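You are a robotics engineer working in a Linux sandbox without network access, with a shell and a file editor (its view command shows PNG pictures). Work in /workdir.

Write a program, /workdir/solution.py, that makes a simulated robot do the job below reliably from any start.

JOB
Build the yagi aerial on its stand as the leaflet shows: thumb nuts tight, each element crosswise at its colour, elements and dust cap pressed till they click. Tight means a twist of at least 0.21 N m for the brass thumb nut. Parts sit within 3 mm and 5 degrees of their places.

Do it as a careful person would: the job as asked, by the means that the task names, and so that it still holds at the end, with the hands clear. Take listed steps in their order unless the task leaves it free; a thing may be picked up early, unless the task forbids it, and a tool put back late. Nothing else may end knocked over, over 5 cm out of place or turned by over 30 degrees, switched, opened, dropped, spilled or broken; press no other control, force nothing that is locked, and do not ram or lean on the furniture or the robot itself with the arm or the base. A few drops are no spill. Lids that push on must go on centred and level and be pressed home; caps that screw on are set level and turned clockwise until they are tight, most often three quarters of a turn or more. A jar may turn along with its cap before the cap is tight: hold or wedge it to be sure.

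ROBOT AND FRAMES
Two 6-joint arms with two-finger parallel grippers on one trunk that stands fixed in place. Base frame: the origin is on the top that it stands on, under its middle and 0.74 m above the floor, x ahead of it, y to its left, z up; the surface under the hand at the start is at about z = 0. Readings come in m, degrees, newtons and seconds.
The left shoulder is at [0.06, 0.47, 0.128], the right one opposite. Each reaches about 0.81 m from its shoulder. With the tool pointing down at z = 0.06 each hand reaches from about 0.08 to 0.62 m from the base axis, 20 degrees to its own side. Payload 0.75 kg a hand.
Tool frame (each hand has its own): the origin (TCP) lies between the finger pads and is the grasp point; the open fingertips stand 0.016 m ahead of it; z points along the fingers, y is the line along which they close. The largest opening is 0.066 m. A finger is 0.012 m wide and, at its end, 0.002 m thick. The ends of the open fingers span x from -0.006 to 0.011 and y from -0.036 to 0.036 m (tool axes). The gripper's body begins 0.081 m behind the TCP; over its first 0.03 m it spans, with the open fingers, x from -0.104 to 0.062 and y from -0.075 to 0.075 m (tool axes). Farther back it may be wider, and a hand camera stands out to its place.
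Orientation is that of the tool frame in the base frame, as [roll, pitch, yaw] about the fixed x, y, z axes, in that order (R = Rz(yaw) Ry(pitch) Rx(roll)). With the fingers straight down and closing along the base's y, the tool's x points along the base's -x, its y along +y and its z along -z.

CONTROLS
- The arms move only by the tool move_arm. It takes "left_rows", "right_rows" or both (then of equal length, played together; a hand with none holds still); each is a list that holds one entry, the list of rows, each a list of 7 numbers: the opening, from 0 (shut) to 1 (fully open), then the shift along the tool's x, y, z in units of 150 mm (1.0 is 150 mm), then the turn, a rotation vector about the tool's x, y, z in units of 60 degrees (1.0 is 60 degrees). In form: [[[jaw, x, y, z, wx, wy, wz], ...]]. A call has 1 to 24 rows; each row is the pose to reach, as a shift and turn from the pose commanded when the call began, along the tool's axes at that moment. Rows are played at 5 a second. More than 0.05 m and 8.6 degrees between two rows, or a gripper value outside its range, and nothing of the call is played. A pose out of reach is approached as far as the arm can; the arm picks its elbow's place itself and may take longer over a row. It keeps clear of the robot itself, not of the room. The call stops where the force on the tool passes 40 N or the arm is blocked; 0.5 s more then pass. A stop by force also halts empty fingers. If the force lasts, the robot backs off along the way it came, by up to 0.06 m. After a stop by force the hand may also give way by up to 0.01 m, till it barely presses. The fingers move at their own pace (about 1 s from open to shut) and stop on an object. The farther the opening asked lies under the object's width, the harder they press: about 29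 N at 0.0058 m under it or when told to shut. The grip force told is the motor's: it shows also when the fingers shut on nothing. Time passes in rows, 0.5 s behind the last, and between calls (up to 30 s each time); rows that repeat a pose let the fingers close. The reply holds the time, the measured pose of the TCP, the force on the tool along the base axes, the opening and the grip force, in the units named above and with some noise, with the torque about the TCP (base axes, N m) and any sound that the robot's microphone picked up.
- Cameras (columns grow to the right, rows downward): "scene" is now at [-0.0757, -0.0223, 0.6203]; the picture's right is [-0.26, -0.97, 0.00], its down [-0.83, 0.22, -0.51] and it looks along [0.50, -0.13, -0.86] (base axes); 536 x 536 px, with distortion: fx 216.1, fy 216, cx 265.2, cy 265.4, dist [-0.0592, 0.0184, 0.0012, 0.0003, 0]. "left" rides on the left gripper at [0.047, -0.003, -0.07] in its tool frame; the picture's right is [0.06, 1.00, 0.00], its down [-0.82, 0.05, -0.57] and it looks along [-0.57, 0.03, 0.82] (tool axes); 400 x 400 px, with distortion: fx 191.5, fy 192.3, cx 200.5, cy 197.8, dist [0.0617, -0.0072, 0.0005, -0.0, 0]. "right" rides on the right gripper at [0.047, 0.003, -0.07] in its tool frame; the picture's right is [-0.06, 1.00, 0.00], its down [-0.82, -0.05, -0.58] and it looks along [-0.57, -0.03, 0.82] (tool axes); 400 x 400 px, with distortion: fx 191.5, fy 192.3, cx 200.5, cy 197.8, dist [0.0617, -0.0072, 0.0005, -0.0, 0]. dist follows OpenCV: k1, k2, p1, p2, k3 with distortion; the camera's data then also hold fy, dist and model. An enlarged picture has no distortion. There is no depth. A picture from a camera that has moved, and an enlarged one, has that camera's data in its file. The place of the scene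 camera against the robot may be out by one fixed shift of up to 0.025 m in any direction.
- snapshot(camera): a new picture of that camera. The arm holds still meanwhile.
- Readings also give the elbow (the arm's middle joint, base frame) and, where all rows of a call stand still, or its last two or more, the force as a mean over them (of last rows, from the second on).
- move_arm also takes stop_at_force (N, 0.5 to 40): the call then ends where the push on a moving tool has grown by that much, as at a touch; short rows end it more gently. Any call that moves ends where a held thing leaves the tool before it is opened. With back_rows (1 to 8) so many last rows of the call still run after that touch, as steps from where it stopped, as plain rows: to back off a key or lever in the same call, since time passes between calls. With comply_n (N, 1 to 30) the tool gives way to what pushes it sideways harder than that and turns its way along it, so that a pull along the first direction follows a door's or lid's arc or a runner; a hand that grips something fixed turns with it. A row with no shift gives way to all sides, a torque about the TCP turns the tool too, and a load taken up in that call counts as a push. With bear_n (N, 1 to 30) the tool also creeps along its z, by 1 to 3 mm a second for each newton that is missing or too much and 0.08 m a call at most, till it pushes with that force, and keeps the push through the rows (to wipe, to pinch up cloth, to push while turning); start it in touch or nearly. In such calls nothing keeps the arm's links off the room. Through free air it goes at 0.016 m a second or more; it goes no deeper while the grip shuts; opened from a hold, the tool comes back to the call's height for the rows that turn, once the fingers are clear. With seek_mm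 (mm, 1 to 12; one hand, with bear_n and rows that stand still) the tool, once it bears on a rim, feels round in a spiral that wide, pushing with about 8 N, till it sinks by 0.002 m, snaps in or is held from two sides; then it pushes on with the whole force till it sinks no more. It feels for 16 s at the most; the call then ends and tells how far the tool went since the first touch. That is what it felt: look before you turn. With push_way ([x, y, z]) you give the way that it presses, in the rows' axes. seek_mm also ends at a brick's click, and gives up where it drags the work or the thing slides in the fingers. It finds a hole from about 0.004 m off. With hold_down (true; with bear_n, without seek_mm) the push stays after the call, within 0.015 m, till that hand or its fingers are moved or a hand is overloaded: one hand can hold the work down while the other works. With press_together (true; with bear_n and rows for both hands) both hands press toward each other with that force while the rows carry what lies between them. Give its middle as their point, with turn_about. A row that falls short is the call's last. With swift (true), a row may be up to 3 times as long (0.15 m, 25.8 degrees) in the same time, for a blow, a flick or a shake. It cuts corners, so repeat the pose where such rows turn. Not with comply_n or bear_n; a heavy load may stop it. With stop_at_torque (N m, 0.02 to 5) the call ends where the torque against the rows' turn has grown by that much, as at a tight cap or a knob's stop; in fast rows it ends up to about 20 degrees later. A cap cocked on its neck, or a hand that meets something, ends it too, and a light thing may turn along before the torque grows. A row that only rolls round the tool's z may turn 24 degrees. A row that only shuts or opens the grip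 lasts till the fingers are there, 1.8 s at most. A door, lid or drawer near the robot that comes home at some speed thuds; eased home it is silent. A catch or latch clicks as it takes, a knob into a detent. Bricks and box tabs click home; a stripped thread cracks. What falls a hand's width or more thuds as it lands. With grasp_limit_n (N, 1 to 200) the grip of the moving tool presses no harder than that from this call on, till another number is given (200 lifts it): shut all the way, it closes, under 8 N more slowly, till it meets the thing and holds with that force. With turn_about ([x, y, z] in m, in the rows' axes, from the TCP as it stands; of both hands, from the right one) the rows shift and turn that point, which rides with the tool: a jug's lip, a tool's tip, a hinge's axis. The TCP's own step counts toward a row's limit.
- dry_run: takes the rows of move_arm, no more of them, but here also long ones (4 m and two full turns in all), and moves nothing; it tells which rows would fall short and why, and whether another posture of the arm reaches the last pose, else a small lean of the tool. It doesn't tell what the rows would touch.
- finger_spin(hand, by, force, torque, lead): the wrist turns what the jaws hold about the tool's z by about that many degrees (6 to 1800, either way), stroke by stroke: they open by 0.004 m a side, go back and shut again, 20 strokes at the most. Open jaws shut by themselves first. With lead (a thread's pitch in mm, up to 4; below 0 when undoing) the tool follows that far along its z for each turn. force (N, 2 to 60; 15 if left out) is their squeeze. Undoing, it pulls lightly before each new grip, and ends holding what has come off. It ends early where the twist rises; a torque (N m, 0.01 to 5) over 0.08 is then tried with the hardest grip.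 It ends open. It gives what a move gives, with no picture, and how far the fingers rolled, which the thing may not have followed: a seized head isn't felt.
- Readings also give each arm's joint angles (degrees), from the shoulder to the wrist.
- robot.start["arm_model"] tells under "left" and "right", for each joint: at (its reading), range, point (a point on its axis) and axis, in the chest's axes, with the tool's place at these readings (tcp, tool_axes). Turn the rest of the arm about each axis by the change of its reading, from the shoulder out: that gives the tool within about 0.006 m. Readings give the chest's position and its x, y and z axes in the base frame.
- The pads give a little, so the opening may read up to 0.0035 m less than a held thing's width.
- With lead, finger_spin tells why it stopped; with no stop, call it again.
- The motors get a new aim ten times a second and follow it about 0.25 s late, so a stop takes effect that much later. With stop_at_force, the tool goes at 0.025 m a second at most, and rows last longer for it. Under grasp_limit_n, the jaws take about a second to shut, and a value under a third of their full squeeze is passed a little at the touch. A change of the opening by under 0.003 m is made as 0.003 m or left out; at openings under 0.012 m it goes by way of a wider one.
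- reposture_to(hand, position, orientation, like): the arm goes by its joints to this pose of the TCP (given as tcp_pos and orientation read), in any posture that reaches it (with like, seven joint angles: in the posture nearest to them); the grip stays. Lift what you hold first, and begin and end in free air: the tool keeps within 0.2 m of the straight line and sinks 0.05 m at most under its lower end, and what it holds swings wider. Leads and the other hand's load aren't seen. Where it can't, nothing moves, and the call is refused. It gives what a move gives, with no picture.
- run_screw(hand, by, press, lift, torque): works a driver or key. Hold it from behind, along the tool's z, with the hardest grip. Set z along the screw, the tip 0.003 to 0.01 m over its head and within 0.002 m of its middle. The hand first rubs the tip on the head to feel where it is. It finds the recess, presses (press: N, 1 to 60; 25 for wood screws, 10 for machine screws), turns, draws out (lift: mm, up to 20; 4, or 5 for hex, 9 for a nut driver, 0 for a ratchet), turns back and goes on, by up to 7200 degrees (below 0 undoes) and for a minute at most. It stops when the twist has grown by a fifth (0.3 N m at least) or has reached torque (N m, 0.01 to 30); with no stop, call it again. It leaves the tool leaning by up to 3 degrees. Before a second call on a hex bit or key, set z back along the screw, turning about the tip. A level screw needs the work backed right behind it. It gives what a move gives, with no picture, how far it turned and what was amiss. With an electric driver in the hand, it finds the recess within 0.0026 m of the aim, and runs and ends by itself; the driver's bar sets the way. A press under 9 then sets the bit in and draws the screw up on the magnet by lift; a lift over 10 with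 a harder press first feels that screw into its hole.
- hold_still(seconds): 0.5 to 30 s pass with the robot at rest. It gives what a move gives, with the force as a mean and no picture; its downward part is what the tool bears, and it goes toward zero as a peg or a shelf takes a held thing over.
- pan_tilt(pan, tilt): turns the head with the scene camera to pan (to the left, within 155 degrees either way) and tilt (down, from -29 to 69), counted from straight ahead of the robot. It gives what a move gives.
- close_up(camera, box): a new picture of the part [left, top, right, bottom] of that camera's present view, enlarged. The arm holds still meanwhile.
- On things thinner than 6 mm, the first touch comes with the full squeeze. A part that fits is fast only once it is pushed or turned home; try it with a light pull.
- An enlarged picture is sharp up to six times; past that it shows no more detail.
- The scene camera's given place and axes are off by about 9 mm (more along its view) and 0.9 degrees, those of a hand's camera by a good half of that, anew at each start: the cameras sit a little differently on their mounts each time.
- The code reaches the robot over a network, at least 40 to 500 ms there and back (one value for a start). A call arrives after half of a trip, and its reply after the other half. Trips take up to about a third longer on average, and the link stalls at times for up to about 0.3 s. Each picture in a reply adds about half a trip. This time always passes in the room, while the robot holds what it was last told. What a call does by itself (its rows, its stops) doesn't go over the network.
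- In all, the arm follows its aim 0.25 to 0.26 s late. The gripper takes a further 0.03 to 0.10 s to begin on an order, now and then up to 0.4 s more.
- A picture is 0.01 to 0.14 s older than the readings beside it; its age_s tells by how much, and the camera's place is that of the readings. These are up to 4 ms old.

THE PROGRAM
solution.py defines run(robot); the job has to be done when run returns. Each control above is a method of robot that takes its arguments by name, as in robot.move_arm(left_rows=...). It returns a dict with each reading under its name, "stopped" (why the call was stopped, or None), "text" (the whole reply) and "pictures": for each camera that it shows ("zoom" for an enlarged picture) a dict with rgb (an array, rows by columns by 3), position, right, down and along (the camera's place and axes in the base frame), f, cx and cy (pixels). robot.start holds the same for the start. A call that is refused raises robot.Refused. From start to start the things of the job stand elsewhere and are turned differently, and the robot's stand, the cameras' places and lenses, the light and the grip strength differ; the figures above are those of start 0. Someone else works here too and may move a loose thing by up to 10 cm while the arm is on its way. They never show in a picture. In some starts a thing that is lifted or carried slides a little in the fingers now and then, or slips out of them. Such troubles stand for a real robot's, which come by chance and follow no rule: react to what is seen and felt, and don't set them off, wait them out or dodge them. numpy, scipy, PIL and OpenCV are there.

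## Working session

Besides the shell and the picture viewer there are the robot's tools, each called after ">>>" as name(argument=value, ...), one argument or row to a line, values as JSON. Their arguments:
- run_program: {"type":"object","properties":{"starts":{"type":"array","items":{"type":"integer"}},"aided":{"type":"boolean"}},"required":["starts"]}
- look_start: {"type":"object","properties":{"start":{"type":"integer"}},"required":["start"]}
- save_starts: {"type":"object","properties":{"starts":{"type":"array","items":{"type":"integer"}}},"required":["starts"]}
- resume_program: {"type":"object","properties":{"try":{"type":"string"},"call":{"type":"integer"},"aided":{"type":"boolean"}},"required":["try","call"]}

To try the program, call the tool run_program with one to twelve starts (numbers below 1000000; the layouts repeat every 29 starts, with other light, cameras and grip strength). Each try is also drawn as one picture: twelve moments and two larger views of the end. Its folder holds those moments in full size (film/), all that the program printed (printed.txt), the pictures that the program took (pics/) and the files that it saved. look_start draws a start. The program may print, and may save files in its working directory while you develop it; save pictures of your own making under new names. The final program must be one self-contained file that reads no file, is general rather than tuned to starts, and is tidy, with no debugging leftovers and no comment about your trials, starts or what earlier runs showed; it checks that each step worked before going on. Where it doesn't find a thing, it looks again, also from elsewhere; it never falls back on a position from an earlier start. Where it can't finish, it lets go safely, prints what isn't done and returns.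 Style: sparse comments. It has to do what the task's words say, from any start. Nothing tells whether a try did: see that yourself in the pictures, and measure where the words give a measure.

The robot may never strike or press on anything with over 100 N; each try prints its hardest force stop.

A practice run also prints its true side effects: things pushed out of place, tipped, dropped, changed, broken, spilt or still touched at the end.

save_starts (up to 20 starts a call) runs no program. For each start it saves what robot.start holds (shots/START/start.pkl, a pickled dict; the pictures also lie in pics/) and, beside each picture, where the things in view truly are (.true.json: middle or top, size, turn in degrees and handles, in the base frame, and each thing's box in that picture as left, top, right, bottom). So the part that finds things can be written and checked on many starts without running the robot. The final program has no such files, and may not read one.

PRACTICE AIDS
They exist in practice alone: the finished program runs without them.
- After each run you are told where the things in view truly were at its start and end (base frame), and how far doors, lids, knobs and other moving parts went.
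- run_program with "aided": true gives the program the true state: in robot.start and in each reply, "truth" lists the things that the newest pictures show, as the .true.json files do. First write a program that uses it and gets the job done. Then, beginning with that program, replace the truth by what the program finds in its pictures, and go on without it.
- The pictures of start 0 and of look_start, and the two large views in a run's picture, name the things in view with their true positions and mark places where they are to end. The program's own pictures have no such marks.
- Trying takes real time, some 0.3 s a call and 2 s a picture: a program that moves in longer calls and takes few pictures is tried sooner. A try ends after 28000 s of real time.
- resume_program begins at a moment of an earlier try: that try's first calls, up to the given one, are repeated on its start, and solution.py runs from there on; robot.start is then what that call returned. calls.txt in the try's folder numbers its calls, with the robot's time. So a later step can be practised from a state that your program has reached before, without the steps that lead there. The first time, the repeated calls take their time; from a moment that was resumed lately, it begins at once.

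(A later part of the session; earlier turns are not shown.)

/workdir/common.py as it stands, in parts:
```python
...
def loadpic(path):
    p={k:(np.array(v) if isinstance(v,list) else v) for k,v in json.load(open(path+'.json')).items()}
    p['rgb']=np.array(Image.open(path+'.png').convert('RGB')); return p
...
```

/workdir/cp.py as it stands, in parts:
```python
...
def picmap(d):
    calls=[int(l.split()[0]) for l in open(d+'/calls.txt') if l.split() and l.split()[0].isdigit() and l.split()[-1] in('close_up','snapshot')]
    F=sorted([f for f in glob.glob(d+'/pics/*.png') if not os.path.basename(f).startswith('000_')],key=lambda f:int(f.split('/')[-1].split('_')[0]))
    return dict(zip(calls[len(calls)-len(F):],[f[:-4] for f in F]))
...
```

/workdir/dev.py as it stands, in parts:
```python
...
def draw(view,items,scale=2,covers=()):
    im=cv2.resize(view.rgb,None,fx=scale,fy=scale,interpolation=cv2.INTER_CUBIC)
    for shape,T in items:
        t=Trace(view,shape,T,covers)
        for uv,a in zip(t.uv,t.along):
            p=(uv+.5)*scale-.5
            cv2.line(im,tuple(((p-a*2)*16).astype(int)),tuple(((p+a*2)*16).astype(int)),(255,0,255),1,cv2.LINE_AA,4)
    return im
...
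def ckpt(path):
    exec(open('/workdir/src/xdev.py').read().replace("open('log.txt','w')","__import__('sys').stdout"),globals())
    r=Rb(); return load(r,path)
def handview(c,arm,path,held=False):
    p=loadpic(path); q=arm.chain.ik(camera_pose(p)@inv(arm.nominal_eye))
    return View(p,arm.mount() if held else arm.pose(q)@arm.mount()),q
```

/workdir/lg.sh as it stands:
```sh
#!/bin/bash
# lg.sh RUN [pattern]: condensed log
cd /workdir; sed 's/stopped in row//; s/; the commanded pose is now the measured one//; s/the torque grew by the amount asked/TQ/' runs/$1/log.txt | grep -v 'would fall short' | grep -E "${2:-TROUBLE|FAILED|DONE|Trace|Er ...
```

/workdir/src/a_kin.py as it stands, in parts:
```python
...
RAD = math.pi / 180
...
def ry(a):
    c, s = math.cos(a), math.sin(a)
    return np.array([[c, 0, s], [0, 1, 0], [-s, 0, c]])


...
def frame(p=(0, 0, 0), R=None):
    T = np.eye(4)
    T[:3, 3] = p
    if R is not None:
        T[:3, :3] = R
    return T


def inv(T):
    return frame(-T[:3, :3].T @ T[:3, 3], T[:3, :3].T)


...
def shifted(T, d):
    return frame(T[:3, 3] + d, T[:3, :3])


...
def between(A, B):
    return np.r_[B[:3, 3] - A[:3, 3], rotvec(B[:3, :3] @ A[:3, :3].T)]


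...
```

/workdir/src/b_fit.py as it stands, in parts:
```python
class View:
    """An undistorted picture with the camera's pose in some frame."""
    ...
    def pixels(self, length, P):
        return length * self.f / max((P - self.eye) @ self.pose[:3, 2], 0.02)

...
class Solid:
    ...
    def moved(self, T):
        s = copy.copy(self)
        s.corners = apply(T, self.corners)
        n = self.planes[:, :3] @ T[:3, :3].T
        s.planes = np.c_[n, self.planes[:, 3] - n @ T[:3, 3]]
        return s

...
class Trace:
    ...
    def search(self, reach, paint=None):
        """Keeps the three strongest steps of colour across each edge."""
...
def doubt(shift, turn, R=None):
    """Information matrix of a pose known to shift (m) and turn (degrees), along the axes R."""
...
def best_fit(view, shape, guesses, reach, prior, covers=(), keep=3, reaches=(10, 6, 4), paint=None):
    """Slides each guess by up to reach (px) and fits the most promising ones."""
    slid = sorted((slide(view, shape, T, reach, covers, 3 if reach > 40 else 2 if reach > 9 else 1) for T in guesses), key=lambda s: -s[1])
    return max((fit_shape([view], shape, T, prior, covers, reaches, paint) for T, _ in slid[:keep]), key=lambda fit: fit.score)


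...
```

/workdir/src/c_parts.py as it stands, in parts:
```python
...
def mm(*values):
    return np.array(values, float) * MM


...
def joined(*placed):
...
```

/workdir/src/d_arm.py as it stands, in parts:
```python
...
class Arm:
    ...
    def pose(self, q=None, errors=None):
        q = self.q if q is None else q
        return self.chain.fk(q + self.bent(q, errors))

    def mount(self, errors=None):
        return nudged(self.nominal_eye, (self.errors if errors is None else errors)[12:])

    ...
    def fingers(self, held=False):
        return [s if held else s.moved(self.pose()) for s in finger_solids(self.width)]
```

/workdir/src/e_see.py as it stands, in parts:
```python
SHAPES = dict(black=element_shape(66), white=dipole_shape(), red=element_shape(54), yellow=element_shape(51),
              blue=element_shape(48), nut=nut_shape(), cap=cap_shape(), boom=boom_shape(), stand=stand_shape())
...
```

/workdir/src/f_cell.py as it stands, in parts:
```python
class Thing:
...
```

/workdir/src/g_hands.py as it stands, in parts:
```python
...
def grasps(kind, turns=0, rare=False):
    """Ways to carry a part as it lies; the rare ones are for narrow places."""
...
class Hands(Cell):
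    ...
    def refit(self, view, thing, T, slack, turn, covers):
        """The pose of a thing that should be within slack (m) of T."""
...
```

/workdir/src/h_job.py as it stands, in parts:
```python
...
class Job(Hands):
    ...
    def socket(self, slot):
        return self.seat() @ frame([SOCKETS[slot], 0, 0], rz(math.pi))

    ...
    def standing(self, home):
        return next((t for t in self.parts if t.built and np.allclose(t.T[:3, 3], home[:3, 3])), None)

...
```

View /workdir/v/a.png

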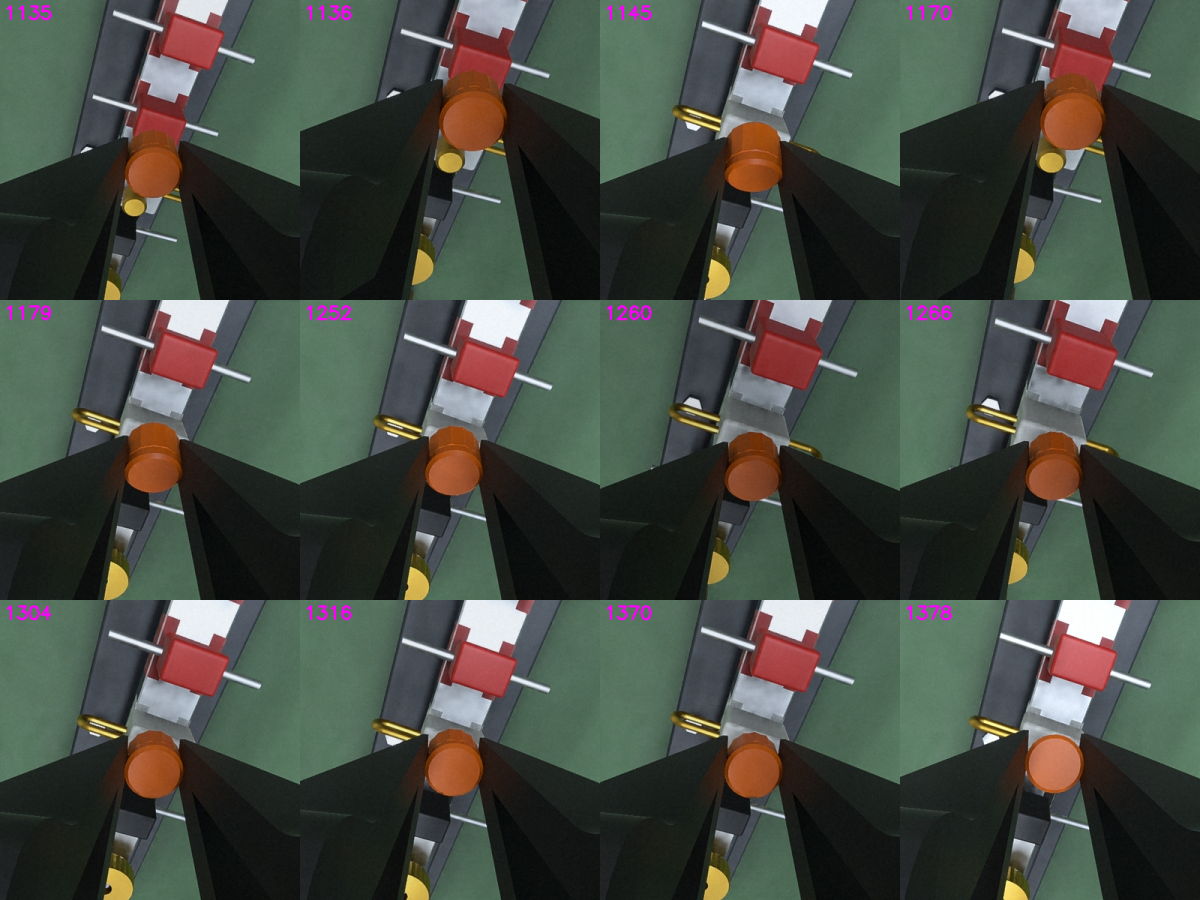

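```bash
cd /workdir; cat cp.py; cat > t.py <<'E'
from dev import *
from cp import picmap
c=ckpt('runs/051_start31/ck_s19.pkl'); arm=c.arms[0]
pm=picmap('runs/051_start31')
home=c.home('cap'); marks=[c.standing(c.socket(s)) for s in range(3)]
ims=[]
arm.width=0.0148
for n in (1135,1136,1145,1260,1266,1304,1370,1378):
    v,q=handview(c,arm,pm[n]); arm.q=q
    place=home[:3,3]
    hold=inv(grasps('cap')[0].T)
    hold=frame(mm(1,0,22),np.diag([-1.,1,-1]))
    vh=View(loadpic(pm[n]),arm.mount())
    fits=[c.refit(vh,Thing('cap',hold),frame(mm(3,0,11))@frame(R=ry(a*RAD))@frame(mm(-3,0,-11))@hold,0.005,(2,5,2),arm.fingers(True)) for a in (0,-10,10,22)]
    h=max(fits,key=lambda f:f.score)
    cov=arm.fingers()+[s.moved(arm.pose()@h.T) for s in SHAPES['cap'].solids]
    shape=joined(*((t.shape,shifted(t.T,-place)) for t in marks))
    f=best_fit(v,shape,[frame(place)],v.pixels(0.006,place),doubt((0.003,0.003,0.002),0.3),cov,1,(9,6,4,3))
    d=c.refit(v,marks[1],f.T@frame(-place)@marks[1].T,0.002,1,cov)
    r=c.refit(v,marks[2],f.T@frame(-place)@marks[2].T,0.002,1,cov)
    print(n,'hold',round(h.score,2),h.T[:3,3]*1e3,'site',round(f.score,2),between(frame(place),f.T)*[1e3,1e3,1e3,57,57,57],'dip',round(d.score,2),between(marks[1].T,d.T)*[1e3,1e3,1e3,57,57,57],'red',round(r.score,2),between(marks[2].T,r.T)[:3]*1e3,'cap-site',((arm.pose()@h.T)[:3,3]-f.T[:3,3])*1e3, 'q',q/RAD)
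    if n in (1136,1145,1260,1370): ims.append(draw(v,[(shape,f.T),(SHAPES['cap'],arm.pose()@h.T)],1.6,arm.fingers()))
cv2.imwrite('v/a.png',np.vstack([np.hstack(ims[:2]),np.hstack(ims[2:])])[...,::-1])
E
python3 t.py
```

```text
from common import *
import sys,os
def picmap(d):
    calls=[int(l.split()[0]) for l in open(d+'/calls.txt') if l.split() and l.split()[0].isdigit() and l.split()[-1] in('close_up','snapshot')]
    F=sorted([f for f in glob.glob(d+'/pics/*.png') if not os.path.basename(f).startswith('000_')],key=lambda f:int(f.split('/')[-1].split('_')[0]))
    return dict(zip(calls[len(calls)-len(F):],[f[:-4] for f in F]))
if __name__=='__main__':
    d='runs/'+sys.argv[1]; M=picmap(d); want=[]
    for a in sys.argv[2:]:
        lo,hi=(a.split('-')*2)[:2]; want+=[c for c in M if int(lo)<=c<=int(hi)]
    ims=[cv2.resize(np.array(Image.open(M[c]+'.png').convert('RGB')),(400,400),interpolation=cv2.INTER_AREA) for c in want]
    for im,c in zip(ims,want): cv2.putText(im,str(c),(5,25),0,.8,(255,0,255),2)
    tile(ims,min(4,len(ims)),size=400 if len(ims)<=8 else 300); print(want)
1135 hold 0.78 [ 1.11  0.28 20.38] site 0.58 [ 0.82 -1.82  0.24  0.04 -0.04 -0.07] dip 0.78 [ 0.78 -1.68  0.07  0.37  0.16 -0.38] red 0.53 [ 0.99 -1.87  0.04] cap-site [  3.38 -28.92  21.17] q [ 65.44  43.07  43.39   0.72  90.37 166.99]
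1136 hold 0.79 [ 1.17  0.3  20.38] site 0.57 [ 0.85 -1.78  0.22  0.03 -0.02 -0.08] dip 0.81 [ 0.78 -1.57 -0.04  0.4   0.16 -0.46] red 0.53 [ 0.94 -1.87 -0.03] cap-site [  3.44 -29.01  21.19] q [ 65.43  43.09  43.35   0.72  90.39 166.98]
1145 hold 0.7 [ 4.77  0.37 20.79] site 0.57 [ 1.06 -2.14  0.71 -0.01  0.03 -0.08] dip 0.64 [ 1.28 -2.24  0.98  0.8   0.85 -0.46] red 0.55 [ 0.77 -1.91  0.14] cap-site [ 1.55 -5.11 10.35] q [ 64.41  34.33  60.94   0.84  80.23 165.98]
1260 hold 0.78 [ 1.76  0.25 22.21] site 0.56 [ 0.51 -2.15 -0.08  0.07  0.11 -0.23] dip 0.65 [ 0.95 -2.39  0.68  1.53 -0.23 -0.7 ] red 0.61 [ 0.42 -2.14 -0.24] cap-site [ 0.97 -3.6   8.92] q [ 65.16  43.47  44.97  -0.69  95.13 166.84]
1266 hold 0.77 [ 1.54  0.23 22.06] site 0.57 [ 0.83 -1.75 -0.18  0.08  0.06 -0.21] dip 0.66 [ 1.47 -2.22  1.2   1.61  0.05 -0.63] red 0.62 [ 0.78 -1.75 -0.19] cap-site [-0.22 -4.02  8.96] q [ 65.16  43.05  45.74  -0.45  94.48 166.69]
1304 hold 0.78 [ 0.61  0.32 19.6 ] site 0.57 [ 0.71 -1.95  0.27 -0.   -0.02 -0.04] dip 0.55 [ 1.4  -2.36  0.67  0.69  0.63 -0.11] red 0.55 [ 0.55 -1.81 -0.04] cap-site [ 3.91 -3.83  8.3 ] q [ 64.22  35.39  59.78   0.88  80.41 166.25]
1370 hold 0.76 [-0.71  0.25 20.77] site 0.54 [ 0.88 -1.85  0.45  0.   -0.05 -0.07] dip 0.62 [ 1.37 -2.24  1.15  0.89  0.69 -0.31] red 0.55 [ 0.69 -1.66  0.15] cap-site [ 1.07 -2.38  8.11] q [ 64.54  35.2   59.88   0.65  80.66 166.28]
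1378 hold 0.67 [ 0.32  0.15 18.58] site 0.58 [ 0.84 -1.88  0.57 -0.02 -0.12 -0.  ] dip 0.56 [ 1.53 -2.2   0.51  0.46 -0.05 -0.58] red 0.61 [ 0.89 -1.87  0.35] cap-site [ 1.02 -3.61  8.27] q [ 63.96  28.88  71.57   2.27  67.82 165.08]
```

View /workdir/v/a.png

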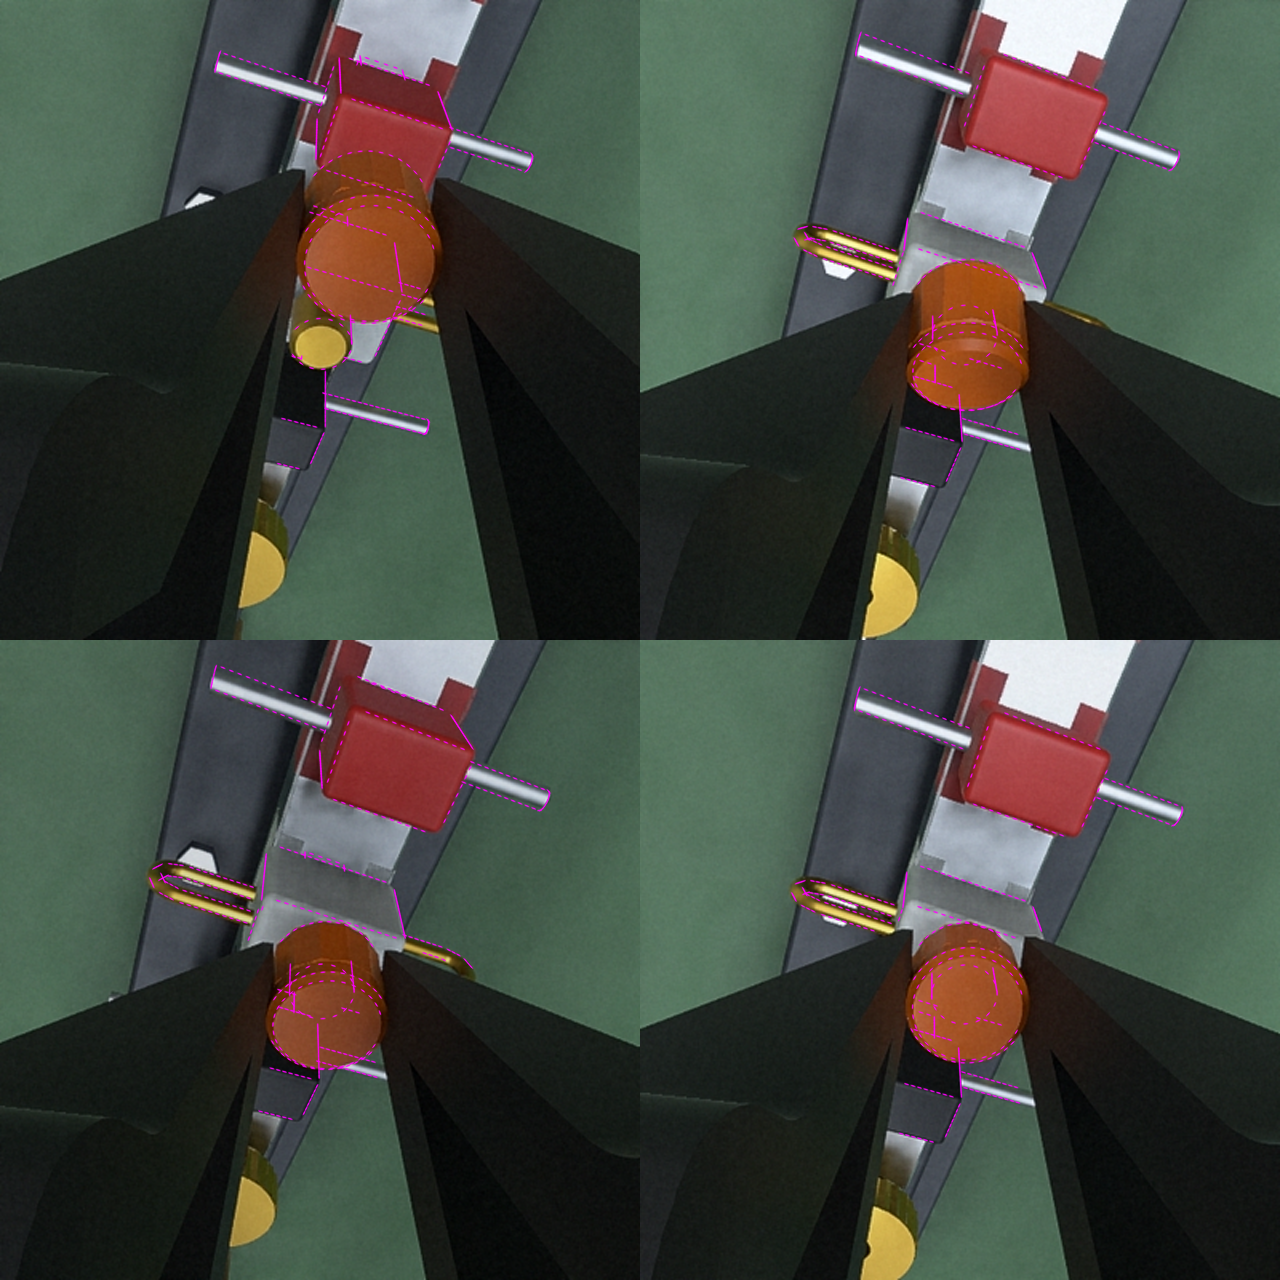

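```bash
cd /workdir; for r in runs/04[0-9]_start* runs/05*_start*; do grep -h TROUBLE $r/log.txt | sed 's/.*TROUBLE //'; done | sort | uniq -c | sort -rn; grep -h -A0 '   set ' runs/04[0-9]_start*/log.txt runs/05*_start*/log.txt | wc -l; for r in runs/04[5-9]_start* runs/05*_start*; do echo "$r: $(sed -n '/STEP 5/,/STEP 7/p' $r/log.txt | grep -E '  set ' | sed 's/.*set//; s/\] .*/]/' | cut -c1-50 | tr '\n' '|')"; done
```

```text
     15 a pose is out of reach
      9 the socket is not made out
      9 no free way for the left arm
      7 the cap does not go on
      7 the blue part is not where it was
      7 the blue part does not click
      7 the black part is not where it was
      7 no way to move the black part
      7 it found no way there; nothing moved
      6 there is no way to take the boom
      6 the fingers do not get round the yellow part
      6 no free way for the right arm
      4 the nut part is not where it was
      4 the fingers do not get round the black part
      4 row 1 steps farther than a row can; nothing moved
      3 the yellow part is not where it was
      2 the red part is not where it was
      2 the fingers do not get round the blue part
      2 stopped in row 3 (right hand): the held thing left the tool; the commanded pose is now the measured one
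      2 stopped in row 3 (right hand): the force on the tool passed its limit at 49 N (the readings are from after the stop); the commanded pose is now the measured one
      2 no yellow part is to be found
      2 no blue part is to be found
      1 the yellow part has fallen over
      1 the fingers missed the red part
      1 the fingers do not get round the red part
      1 the fingers do not get round the cap part
      1 the boom has slipped
      1 the boom does not lie straight
      1 the blue part has fallen over
      1 the blue element does not go into its socket
      1 stopped in row 6 (right hand): the held thing left the tool; the commanded pose is now the measured one
      1 stopped in row 3 (right hand): the force on the tool passed its limit at 53 N (the readings are from after the stop); the commanded pose is now the measured one
      1 stopped in row 3 (right hand): the force on the tool passed its limit at 52 N (the readings are from after the stop); the commanded pose is now the measured one
      1 stopped in row 3 (right hand): the force on the tool passed its limit at 51 N (the readings are from after the stop); the commanded pose is now the measured one
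      1 stopped in row 3 (right hand): the force on the tool passed its limit at 48 N (the readings are from after the stop); the commanded pose is now the measured one
      1 stopped in row 21 (right hand): the held thing left the tool; the commanded pose is now the measured one
      1 stopped in row 17 (right hand): the held thing left the tool; the commanded pose is now the measured one
      1 stopped in row 15 (left hand): the held thing left the tool; the commanded pose is now the measured one
      1 stopped in row 11 (right hand): the held thing left the tool; the commanded pose is now the measured one
      1 stopped in row 1 (left hand): the held thing left the tool; the commanded pose is now the measured one
      1 no way to move the cap part
257
runs/045_start12:  [-0.16  0.11  6.16  0.07  0.02  0.1 ]| [ 0.34 -0.22  7.98  0.33 -0.03  0.  ]|
runs/045_start14:  [-0.24  0.39  7.19 -0.15  0.   -0.02]| [-0.32  1.51  6.82 -0.3  -0.08  0.06]|
runs/045_start15:  [-0.22  2.21  6.86 -0.19  0.23  0.04]| [-0.5   0.81  5.92 -0.02  0.01 -0.02]|
runs/045_start16:  [-0.57  1.64  6.37  0.42 -0.26  0.12]| [-0.53  0.3   5.96 -0.14 -0.08  0.1 ]|
runs/045_start17:  [ 0.74 -1.18  8.84  5.19  5.31  0.05]| [-1.37  0.53  5.42  0.04 -0.06  0.04]|
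runs/045_start18:  [-0.02  1.54  6.55 -0.36  0.26  0.01]| [-0.41  0.77  4.96 -0.07  0.02  0.05]|
runs/045_start2:  [-0.64 -0.64 10.52  9.05  2.89 -0.01]| [-1.1   2.25  7.02  0.21 -0.35 -0.02]| [-0.68 -0.76  9.29  0.32  0.5  -0.08]|
runs/045_start22:  [-0.39  0.48  7.03 -3.   -4.7  -0.02]| [ 0.51  0.43  8.82  0.75  0.54 -0.24]|
runs/045_start28: 
runs/045_start9:  [-0.87  1.35  7.4   0.12  0.32  0.22]| [-1.62  1.11  5.62 -0.16  0.06  0.19]|
runs/046_start0:  [ 1.24  0.71  9.65  0.14 -0.11 -0.03]| [-0.83  0.07  8.85 -0.01  0.13  0.03]|
runs/046_start16:  [-0.44  0.36  9.33  6.69  7.26  0.16]| [ 0.12 -0.74  9.58  0.35  0.39  0.03]|
runs/046_start19:  [ 0.06  0.71  8.08 -0.07 -0.11  0.01]| [-0.28 -0.26  9.54  0.48  0.32  0.09]|
runs/046_start2:  [-0.34 -0.21 11.15  9.44  3.01  0.03]| [-0.77  1.45  9.8   9.58  2.2   0.32]| [ 0.3   0.97  6.45  0.04 -0.06 -0.06]|
runs/046_start20:  [-0.48  0.92  6.75  0.32  0.44 -0.1 ]| [ 0.62 -1.1  10.22  0.59  0.3   0.06]| [-1.29  0.9   5.46 -0.29  0.24  0.19]|
runs/046_start21:  [ 0.75 -0.49 11.58  0.65  0.21 -0.14]| [ 0.86  1.78  8.13  0.09 -0.18  0.16]| [-0.15  0.26  7.32  0.21 -0.22 -0.02]|
runs/046_start22:  [-0.92  0.34  6.9   0.32  0.08  0.1 ]| [-0.07  0.17  9.3   1.27  0.67 -0.08]|
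runs/046_start23: 
runs/046_start28: 
runs/046_start6:  [ 0.01  1.83  7.62  0.11  0.08 -0.11]| [-0.49  0.17  7.06 -0.15 -0.32 -0.25]|
runs/047_start2: 
runs/048_start2: 
runs/049_start1:  [-0.63  0.59  7.28  0.3  -0.4  -0.22]| [ 0.09  0.94  8.63  0.4  -0.11  0.04]|
runs/049_start23: 
runs/049_start24: 
runs/049_start25: 
runs/049_start26: 
runs/049_start27: 
runs/049_start28:  [ 1.33  2.01  9.97 -0.61  0.94 -0.01]| [-0.2   0.07  9.32  0.62  0.05 -0.1 ]|
runs/049_start31: 
runs/050_start1: 
runs/051_start23:  [ 0.04  0.62  8.16  0.19  0.13 -0.  ]| [ 0.65 -1.49  9.43  3.72  0.99  0.26]|
runs/051_start24:  [-1.    2.27  6.4   0.05 -0.15  0.11]| [-0.94  0.89  7.88  0.13  0.09 -0.07]|
runs/051_start25:  [-0.41 -1.35 10.32  6.4   2.15 -0.02]| [ 0.17  0.95  7.9   0.47 -0.32  0.02]| [0.09 0.28 7.68 0.19 0.24 0.02]|
runs/051_start26:  [-0.43  0.05  7.89  0.48  0.21 -0.  ]| [-0.19  0.71  7.27 -0.02  0.29 -0.09]|
runs/051_start27:  [-0.5   2.5   7.41 -0.1   0.18  0.  ]| [-0.89  1.71  5.83  0.21  0.49  0.21]|
runs/051_start31:  [-1.01  2.36  6.9   0.22  0.2  -0.19]| [-0.21 -1.23 10.16  6.84  2.08 -0.12]| [ 1.7  -2.11 11.2   3.16  0.49 -0.56]| [-0.66  0.57  6.83 -0.12 -0.24 -0.63]|
runs/051_start45:  [-0.9  -0.04  7.21  0.39 -0.25  0.03]| [-1.18  0.58  6.27  0.37 -0.39 -0.03]|
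runs/051_start51:  [ 1.   -1.65 10.55  2.94  3.5   0.19]| [-0.82  1.27  6.3   0.53 -0.26 -0.12]| [ 0.22 -1.07  9.14  0.57  0.53  0.05]|
```

```bash
cd /workdir; sed -n '/STEP 7/,/STEP 8/p' runs/051_start45/log.txt | grep -v 'would fall' | cut -c1-170 | head -70;  ./lg.sh 051_start45 'STEP|TROUBLE|restage'
```

```text
[384] STEP 7 press in element 1 (black)
[409] fetch black [302.08 374.04   7.24] cost 99
[411] restage black left width 0.008 open 0.017 cost 5.4 from [302.08 374.04   7.24] to [370.91 205.25   6.  ] 0 0
[414] pick black left score 0.457 shift [-0.3  -0.26  2.17  2.07  0.78 -0.24] low 3.035
[415] TROUBLE the black part is not where it was
[417] fetch black [301.87 373.47   8.28] cost 99
[419] restage black left width 0.008 open 0.017 cost 4.0 from [301.87 373.47   8.28] to [370.91 205.25   6.  ] 0 0
[421] pick black left score 0.477 shift [-0.07 -1.53 -1.08  2.79  2.81 -0.11] low 0.335
[422] TROUBLE the black part is not where it was
[424] fetch black [301.21 372.84   9.78] cost 99
[424] restage black left width 0.008 open 0.017 cost 3.133 from [301.21 372.84   9.78] to [369.5 200.    6. ] 0 0
[426] pick black left score 0.405 shift [ 0.61 -0.81 -1.98  4.77 -7.91  2.35] low -1.065
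[427] TROUBLE the black part is not where it was
[429] fetch black [302.03 372.54   9.65] cost 99
[430] restage black left width 0.033 open 0.039 cost 1.633 from [302.03 372.54   9.65] to [370.91 205.25   6.  ] 0 0
[432] pick black left score 0.537 shift [-0.41  0.73  1.68  1.81  2.26 -0.19] low 5.1
[434] pick black left score 0.557 shift [-0.04 -0.28 -2.12 -5.45  0.72 -1.98] low 1.587
   SAY 442 stopped in row 2 (left hand): the force on the tool passed its limit at 48 N (the readings are from after the stop); the commanded pose is now the measured one
[444]    at [ 1.44 -3.04  6.49 -0.53 -0.98  0.69] [-2.0, -5.6, 32.4]
[445] TROUBLE the fingers do not get round the black part
[472] fetch black [301.   373.92   7.23] cost 99
[478] restage black left width 0.008 open 0.017 cost 5.4 from [301.   373.92   7.23] to [370.91 205.25   6.  ] 0 0
[480] pick black left score 0.528 shift [-0.27 -0.7   1.38  1.89  1.97  0.23] low 2.355
[482] pick black left score 0.456 shift [-0.68  0.64  0.71 -0.26  2.73 -1.05] low 4.175
[483] TROUBLE the black part is not where it was
[489] fetch black [301.6  371.14   7.46] cost 99
[489] restage black left width 0.018 open 0.027 cost 4.167 from [301.6  371.14   7.46] to [370.91 205.25   6.  ] 0 0
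[492] pick black left score 0.568 shift [-0.62  2.03  2.71  0.08 -1.56 -0.42] low 2.521
[494] pick black left score 0.556 shift [-0.11  0.2  -0.21 -0.6  -0.69  0.28] low 2.002
[499]    at [ 2.42 -1.19  2.68 -0.42 -0.97  0.06] [-7.7, 0.4, 27.2]
[500] TROUBLE the fingers do not get round the black part
[502] fetch black [301.11 373.2   10.46] cost 99
[502] restage black left width 0.033 open 0.042 cost 1.633 from [301.11 373.2   10.46] to [370.91 205.25   6.  ] 0 0
[504] pick black left score 0.632 shift [-0.22  0.12 -1.8  -1.94 -3.79  1.66] low 0.506
[506] pick black left score 0.616 shift [ 0.13 -0.18 -0.06 -1.11  0.56 -0.43] low 0.117
   SAY 513 stopped in row 5 (left hand): the force on the tool passed its limit at 41 N (the readings are from after the stop); the commanded pose is now the measured one
   SAY 515 stopped in row 2 (left hand): the force on the tool passed its limit at 40 N (the readings are from after the stop); the commanded pose is now the measured one
   SAY 516 stopped in row 2 (left hand): the force on the tool passed its limit at 42 N (the readings are from after the stop); the commanded pose is now the measured one
[516]    at [ 2.33 -0.86  7.52 -0.51 -0.51  0.52] [-4.2, -0.2, 0.8]
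[517] TROUBLE the fingers do not get round the black part
[522] fetch black [300.23 373.71   8.55] cost 99
[530] restage black left width 0.018 open 0.032 cost 4.167 from [300.23 373.71   8.55] to [370.91 205.25   6.  ] 0 0
[533] pick black left score 0.564 shift [ 1.   -0.36  2.09 -0.7  -6.54 -0.71] low 2.659
[535] pick black left score 0.575 shift [ 0.05 -0.13  0.37 -5.09 -0.67  0.76] low 0.978
[539]    at [-0.36  0.19  1.08 -0.01 -0.04 -0.52] [-13.2, 9.5, 13.1]
[540]    width 17.0 18.0
[542]    hold black 0.646 [-1.63  0.05 -1.6  -0.08 -0.13  0.79] loose 0.729 [-0.48 -3.08  2.46]
[545]    hold black 0.674 [-0.01 -0.05  0.25  1.85 -0.25 -0.55] loose 0.726 [-0.02  0.28 -0.84]
[549] fetch black [380. 200.   6.] cost 2.105
[551] pick black left score 0.679 shift [ 0.06  0.96  1.92 -1.56 -3.14 -1.32] low 1.892
[553] pick black left score 0.684 shift [-0.09 -0.05 -0.88 -2.05 -3.17 -0.15] low 1.603
[562]    at [ 0.33  0.82 -2.44  0.09  0.07  0.1 ] [-2.6, 1.1, 3.6]
[563]    width 17.0 18.0
[565]    hold black 0.63 [-0.08  0.74  0.57  0.51 -0.28 -0.9 ] loose 0.645 [-0.25  0.45 -2.75]
[568]    hold black 0.739 [-1.51 -0.18  3.09  0.05 -0.3   0.39] loose 0.8 [-1.76  3.32 -4.98]
[568]    boom 0.757 [-1.14 -2.    0.02  0.36 -0.02 -0.02] tip [ 7.97  0.38 34.46] [ 0.42 -4.44 -0.38] [1.6, -0.7, 4.0]
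[570]    hold black 0.794 [-0.02  0.04  0.06 -0.14 -0.   -0.05] loose 0.792 [-0.03  0.06 -0.3 ]
[570]    boom 0.73 [-1.22 -2.83  0.28  0.12 -0.09 -0.18] tip [ 0.45 -1.36 21.87] [-0.2   0.09  0.28] [6.3, -12.0, -1.8]
[571]    settle 0.375
[572]    low [0.4  0.26 8.29]
[574]    hold black 0.765 [ 0.07 -0.21 -0.17  0.37 -1.05 -0.35] loose 0.768 [ 0.06 -0.18 -1.33]
[574]    boom 0.789 [-1.   -2.7   0.27  0.14 -0.08 -0.04] tip [0.23 0.28 1.82] [ 0.2  -0.09  0.79] [3.7, 5.3, 6.1]
   SAY 575 heard: snap
[575]    bear 9 [8.9, -0.7, 25.9] [0.72, -0.12, 0.02] [ 0.09 -0.16 -0.61 -0.56  0.34  1.1 ]
[578] CHECKPOINT s7 calls 578 clock 829.6 real 945 cpu 74
[578] STEP 8 press in element 2 (white)
[0] STEP 0 find the stand
[84] STEP 1 clear the stand
[91] restage red left width 0.018 open 0.032 cost 0.0 from [325.25 180.24  14.76] to [210.25 249.09   6.  ] 0 0
[114] restage red right width 0.033 open 0.047 cost 0.8 from [ 309.92 -110.48   15.27] to [ 180.  -170.5    6. ] 0 0
[132] STEP 2 put the boom on the studs
[177] STEP 3 straighten the boom
[193] STEP 4 clear the bench beside the boom
[195] STEP 5 tighten thumb nut 1
[293] STEP 6 tighten thumb nut 2
[384] STEP 7 press in element 1 (black)
[411] restage black left width 0.008 open 0.017 cost 5.4 from [302.08 374.04   7.24] to [370.91 205.25   6.  ] 0 0
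[415] TROUBLE the black part is not where it was
[419] restage black left width 0.008 open 0.017 cost 4.0 from [301.87 373.47   8.28] to [370.91 205.25   6.  ] 0 0
[422] TROUBLE the black part is not where it was
[424] restage black left width 0.008 open 0.017 cost 3.133 from [301.21 372.84   9.78] to [369.5 200.    6. ] 0 0
[427] TROUBLE the black part is not where it was
[430] restage black left width 0.033 open 0.039 cost 1.633 from [302.03 372.54   9.65] to [370.91 205.25   6.  ] 0 0
[445] TROUBLE the fingers do not get round the black part
[478] restage black left width 0.008 open 0.017 cost 5.4 from [301.   373.92   7.23] to [370.91 205.25   6.  ] 0 0
[483] TROUBLE the black part is not where it was
[489] restage black left width 0.018 open 0.027 cost 4.167 from [301.6  371.14   7.46] to [370.91 205.25   6.  ] 0 0
[500] TROUBLE the fingers do not get round the black part
[502] restage black left width 0.033 open 0.042 cost 1.633 from [301.11 373.2   10.46] to [370.91 205.25   6.  ] 0 0
[517] TROUBLE the fingers do not get round the black part
[530] restage black left width 0.018 open 0.032 cost 4.167 from [300.23 373.71   8.55] to [370.91 205.25   6.  ] 0 0
[578] STEP 8 press in element 2 (white)
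[580] restage white left width 0.042 open 0.056 cost 0.5 from [606.2  327.08  13.74] to [370.91 194.75   8.  ] 0 0
[638] STEP 9 press in element 3 (red)
[674] STEP 10 press in element 4 (red)
[725] STEP 11 press in element 5 (red)
[727] restage red left width 0.018 open 0.032 cost 0.0 from [366.34 553.88   8.98] to [405.  130.5   6. ] 0 0
[780] STEP 12 press in element 6 (yellow)
[792] restage yellow left width 0.018 open 0.032 cost 0.0 from [174.77 312.4    6.87] to [374.75  49.09   6.  ] 0 0
[864] STEP 13 press in element 7 (yellow)
[905] STEP 14 press in element 8 (yellow)
[924] restage yellow right width 0.018 open 0.032 cost 0.0 from [  78.45 -148.58    8.07] to [374.75   9.09   6.  ] 0 0
[991] STEP 15 press in element 9 (yellow)
[1004] restage yellow right width 0.033 open 0.047 cost 0.8 from [ 338.55 -396.29    8.11] to [374.75 -30.91   6.  ] 0 0
[1080] STEP 16 press in element 10 (blue)
[1085] restage blue left width 0.033 open 0.047 cost 0.3 from [483.98 100.32   6.57] to [374.75   9.09   6.  ] 0 0
[1140] STEP 17 press in element 11 (blue)
[1148] restage blue right width 0.018 open 0.032 cost 0.0 from [ 135.94 -295.49    6.34] to [374.75 -70.91   6.  ] 0 0
[1207] STEP 18 press in element 12 (blue)
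[1237] STEP 19 press in element 13 (blue)
[1237] restage blue left width 0.018 open 0.032 cost 0.5 from [340.06 290.06  10.27] to [ 180.  -170.5    6. ] 0 0
[1304] STEP 20 press on the dust cap
[1334] STEP 21 take the hands clear
```

```bash
cd /workdir; cat > t.py <<'E'
import glob,re,numpy as np
np.set_printoptions(precision=2,suppress=True,linewidth=170)
def vec(s): return np.array([float(x) for x in s.replace(',',' ').split()])
rows=[]
for r in sorted(glob.glob('runs/04[5-9]_start*')+glob.glob('runs/05*_start*')):
    t=open(r+'/log.txt').read()
    for k in (5,6):
        m=re.search(r'STEP %d tighten(.*?)STEP %d'%(k,k+1),t,re.S)
        if not m: continue
        s=m.group(1)
        H=np.array([vec(x) for x in re.findall(r'height \[(.*?)\]',s)])
        S=[vec(x) for x in re.findall(r'  set \[(.*?)\]',s)]
        hov=[vec(x) for x in re.findall(r'hover \[(.*?)\]',s)]
        low=[float(x) for x in re.findall(r'pick nut.* low (\S+)',s)]
        hold=[vec(x) for x in re.findall(r'hold nut \S+ \[(.*?)\]',s)]
        if len(H) and S: rows.append(np.r_[H.mean(0)[:2],S[-1][:3],low[-1],hold[0][:3],len(hov)]); print(r[5:],k,rows[-1],len(S))
print(np.mean(rows,0),np.std(rows,0)); print(np.corrcoef(np.array(rows).T)[3])
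E
python3 t.py
```

```text
045_start12 5 [-0.28 -0.23 -0.16  0.11  6.16 -3.15  0.4   0.64 -0.57  0.  ] 1
045_start12 6 [-0.95 -0.1   0.34 -0.22  7.98 -3.85 -0.05  0.72 -0.94  0.  ] 1
045_start14 5 [-1.09 -0.09 -0.24  0.39  7.19 -1.57 -0.63 -0.91 -0.86  0.  ] 1
045_start14 6 [-1.04  1.03 -0.32  1.51  6.82 -1.69 -0.27  1.16 -0.91  0.  ] 1
045_start15 5 [-0.92  1.32 -0.22  2.21  6.86 -2.56  0.4  -0.45 -0.71  0.  ] 1
045_start15 6 [-0.78 -0.24 -0.5   0.81  5.92 -1.79  0.06  0.64 -0.62  0.  ] 1
045_start16 5 [-0.5   0.56 -0.57  1.64  6.37  0.76 -0.17 -0.14 -0.71  0.  ] 1
045_start16 6 [-0.57 -0.55 -0.53  0.3   5.96  1.5  -0.32  0.37 -0.04  0.  ] 1
045_start17 5 [-1.05  0.26  0.74 -1.18  8.84 -1.8   0.16  0.82 -1.17  0.  ] 1
045_start17 6 [-1.42  0.09 -1.37  0.53  5.42 -2.42  0.09  0.9  -1.65  0.  ] 1
045_start18 5 [ 0.13  0.72 -0.02  1.54  6.55 -2.21 -0.18  0.2  -0.51  0.  ] 1
045_start18 6 [-0.28 -0.03 -0.41  0.77  4.96 -1.84 -0.2   0.09 -0.15  0.  ] 1
045_start2 5 [-0.84  1.45 -1.1   2.25  7.02 -2.18 -0.11 -0.09 -0.95  0.  ] 2
045_start2 6 [-0.94  0.01 -0.68 -0.76  9.29 -2.19  0.03  1.07 -0.8   0.  ] 1
045_start22 5 [-0.38  0.26 -0.39  0.48  7.03 -1.79  0.28  0.15 -0.78  0.  ] 1
045_start22 6 [-0.97  0.98  0.51  0.43  8.82 -1.71 -0.38  0.47 -0.52  0.  ] 1
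045_start9 5 [-0.89  0.53 -0.87  1.35  7.4  -1.39  0.62  0.47 -0.5   0.  ] 1
045_start9 6 [-1.63 -0.32 -1.62  1.11  5.62 -0.83 -0.25 -0.06  0.42  0.  ] 1
046_start0 5 [ 1.55 -0.74  1.24  0.71  9.65 -1.28  0.43 -0.89 -0.3   1.  ] 1
046_start0 6 [ 0.6   0.47 -0.83  0.07  8.85 -1.24  0.62 -0.32 -0.47  4.  ] 1
046_start16 5 [-0.87  0.76 -0.44  0.36  9.33  1.21  0.1   0.28 -0.68  1.  ] 1
046_start16 6 [-1.38 -0.6   0.12 -0.74  9.58  1.86  0.21  0.33 -0.84  2.  ] 1
046_start19 5 [ 0.38 -0.69  0.06  0.71  8.08 -0.3   0.77  0.83 -0.77  2.  ] 1
046_start19 6 [-1.24  0.72 -0.28 -0.26  9.54  0.33  0.05  0.19 -0.98  1.  ] 1
046_start2 5 [-0.81  1.37 -0.77  1.45  9.8  -2.19 -0.3  -0.76 -0.99  6.  ] 2
046_start2 6 [ 0.7  -0.26  0.3   0.97  6.45 -1.84  0.48  0.67 -1.09  5.  ] 1
046_start20 5 [-0.2   0.29 -0.48  0.92  6.75 -2.75 -0.05  0.99 -0.73  5.  ] 1
046_start20 6 [-0.86  0.25 -1.29  0.9   5.46 -3.64 -0.51 -0.04 -0.67  5.  ] 2
046_start21 5 [ 0.9   0.98  0.86  1.78  8.13 -2.65  0.08 -0.55 -0.59  5.  ] 2
046_start21 6 [ 0.33 -0.17 -0.15  0.26  7.32 -2.92 -0.12  0.09 -0.73  1.  ] 1
046_start22 5 [-0.48 -0.4  -0.92  0.34  6.9  -1.68  0.22  0.17 -0.27  5.  ] 1
046_start22 6 [-1.43  0.91 -0.07  0.17  9.3  -1.66  0.07 -0.19 -0.14  5.  ] 1
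046_start6 5 [ 0.24  0.78  0.01  1.83  7.62 -1.55  0.01 -0.41 -0.45  5.  ] 1
046_start6 6 [-0.75 -0.18 -0.49  0.17  7.06 -1.43  0.18  0.34 -0.85  1.  ] 1
049_start1 5 [-0.48 -0.47 -0.63  0.59  7.28 -3.26 -0.05 -0.35 -1.09  3.  ] 1
049_start1 6 [-1.42  1.66  0.09  0.94  8.63 -3.35  0.45 -0.71 -0.83  2.  ] 1
049_start28 5 [-1.25 -0.42  1.33  2.01  9.97 -3.36 -0.15  0.78 -0.43  5.  ] 1
049_start28 6 [-1.26  0.45 -0.2   0.07  9.32 -3.7   0.46 -0.21 -0.61  5.  ] 1
051_start23 5 [ 0.24 -0.3   0.04  0.62  8.16 -0.17 -0.06 -1.35 -0.6   1.  ] 1
051_start23 6 [-0.71  1.01  0.65 -1.49  9.43 -0.53 -0.49 -0.72 -0.68  5.  ] 1
051_start24 5 [-0.92  1.06 -1.    2.27  6.4  -2.44  0.79  0.1  -0.73  4.  ] 1
051_start24 6 [-0.89  0.43 -0.94  0.89  7.88 -2.3   0.86 -0.34 -0.74  5.  ] 1
051_start25 5 [-0.35  1.28  0.17  0.95  7.9  -0.51  0.35 -0.12 -0.55  3.  ] 2
051_start25 6 [-0.31  0.33  0.09  0.28  7.68 -0.3   0.03 -0.65 -0.95  5.  ] 1
051_start26 5 [-0.22 -0.12 -0.43  0.05  7.89 -2.34  0.56  1.06 -0.6   4.  ] 1
051_start26 6 [-0.2   0.62 -0.19  0.71  7.27 -2.4   0.45  0.08 -0.1   3.  ] 1
051_start27 5 [-0.2   1.68 -0.5   2.5   7.41 -0.96  0.27 -0.78 -1.09  3.  ] 1
051_start27 6 [-0.51  0.63 -0.89  1.71  5.83  0.68 -0.3  -0.35 -0.88  5.  ] 1
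051_start31 5 [-0.51  1.35 -1.01  2.36  6.9  -2.39 -0.17  0.47 -0.64  5.  ] 1
051_start31 6 [-0.67  0.68 -0.66  0.57  6.83 -2.63  0.11  1.16 -1.02 12.  ] 3
051_start45 5 [-0.98 -0.55 -0.9  -0.04  7.21  1.33  0.12 -0.11 -0.53  3.  ] 1
051_start45 6 [-1.39 -0.07 -1.18  0.58  6.27  2.12  0.31 -0.91 -0.63  2.  ] 1
051_start51 5 [-0.72  0.86 -0.82  1.27  6.3  -0.99 -0.37 -1.05 -0.46  2.  ] 2
051_start51 6 [-1.   -0.25  0.22 -1.07  9.14 -1.24  0.1  -0.19 -0.75  1.  ] 1
[-0.58  0.35 -0.32  0.72  7.55 -1.5   0.09  0.05 -0.67  2.44] [0.64 0.65 0.62 0.9  1.3  1.44 0.34 0.62 0.32 2.46]
[ 0.17  0.47 -0.23  1.   -0.38 -0.18  0.01 -0.15  0.06  0.12]
```

```bash
cd /workdir; python3 cp.py 051_start45 409 414 416 421 426 432 434 492 494 504 533 535
```

```text
[409, 414, 421, 426, 432, 434, 492, 494, 504, 533, 535]
```

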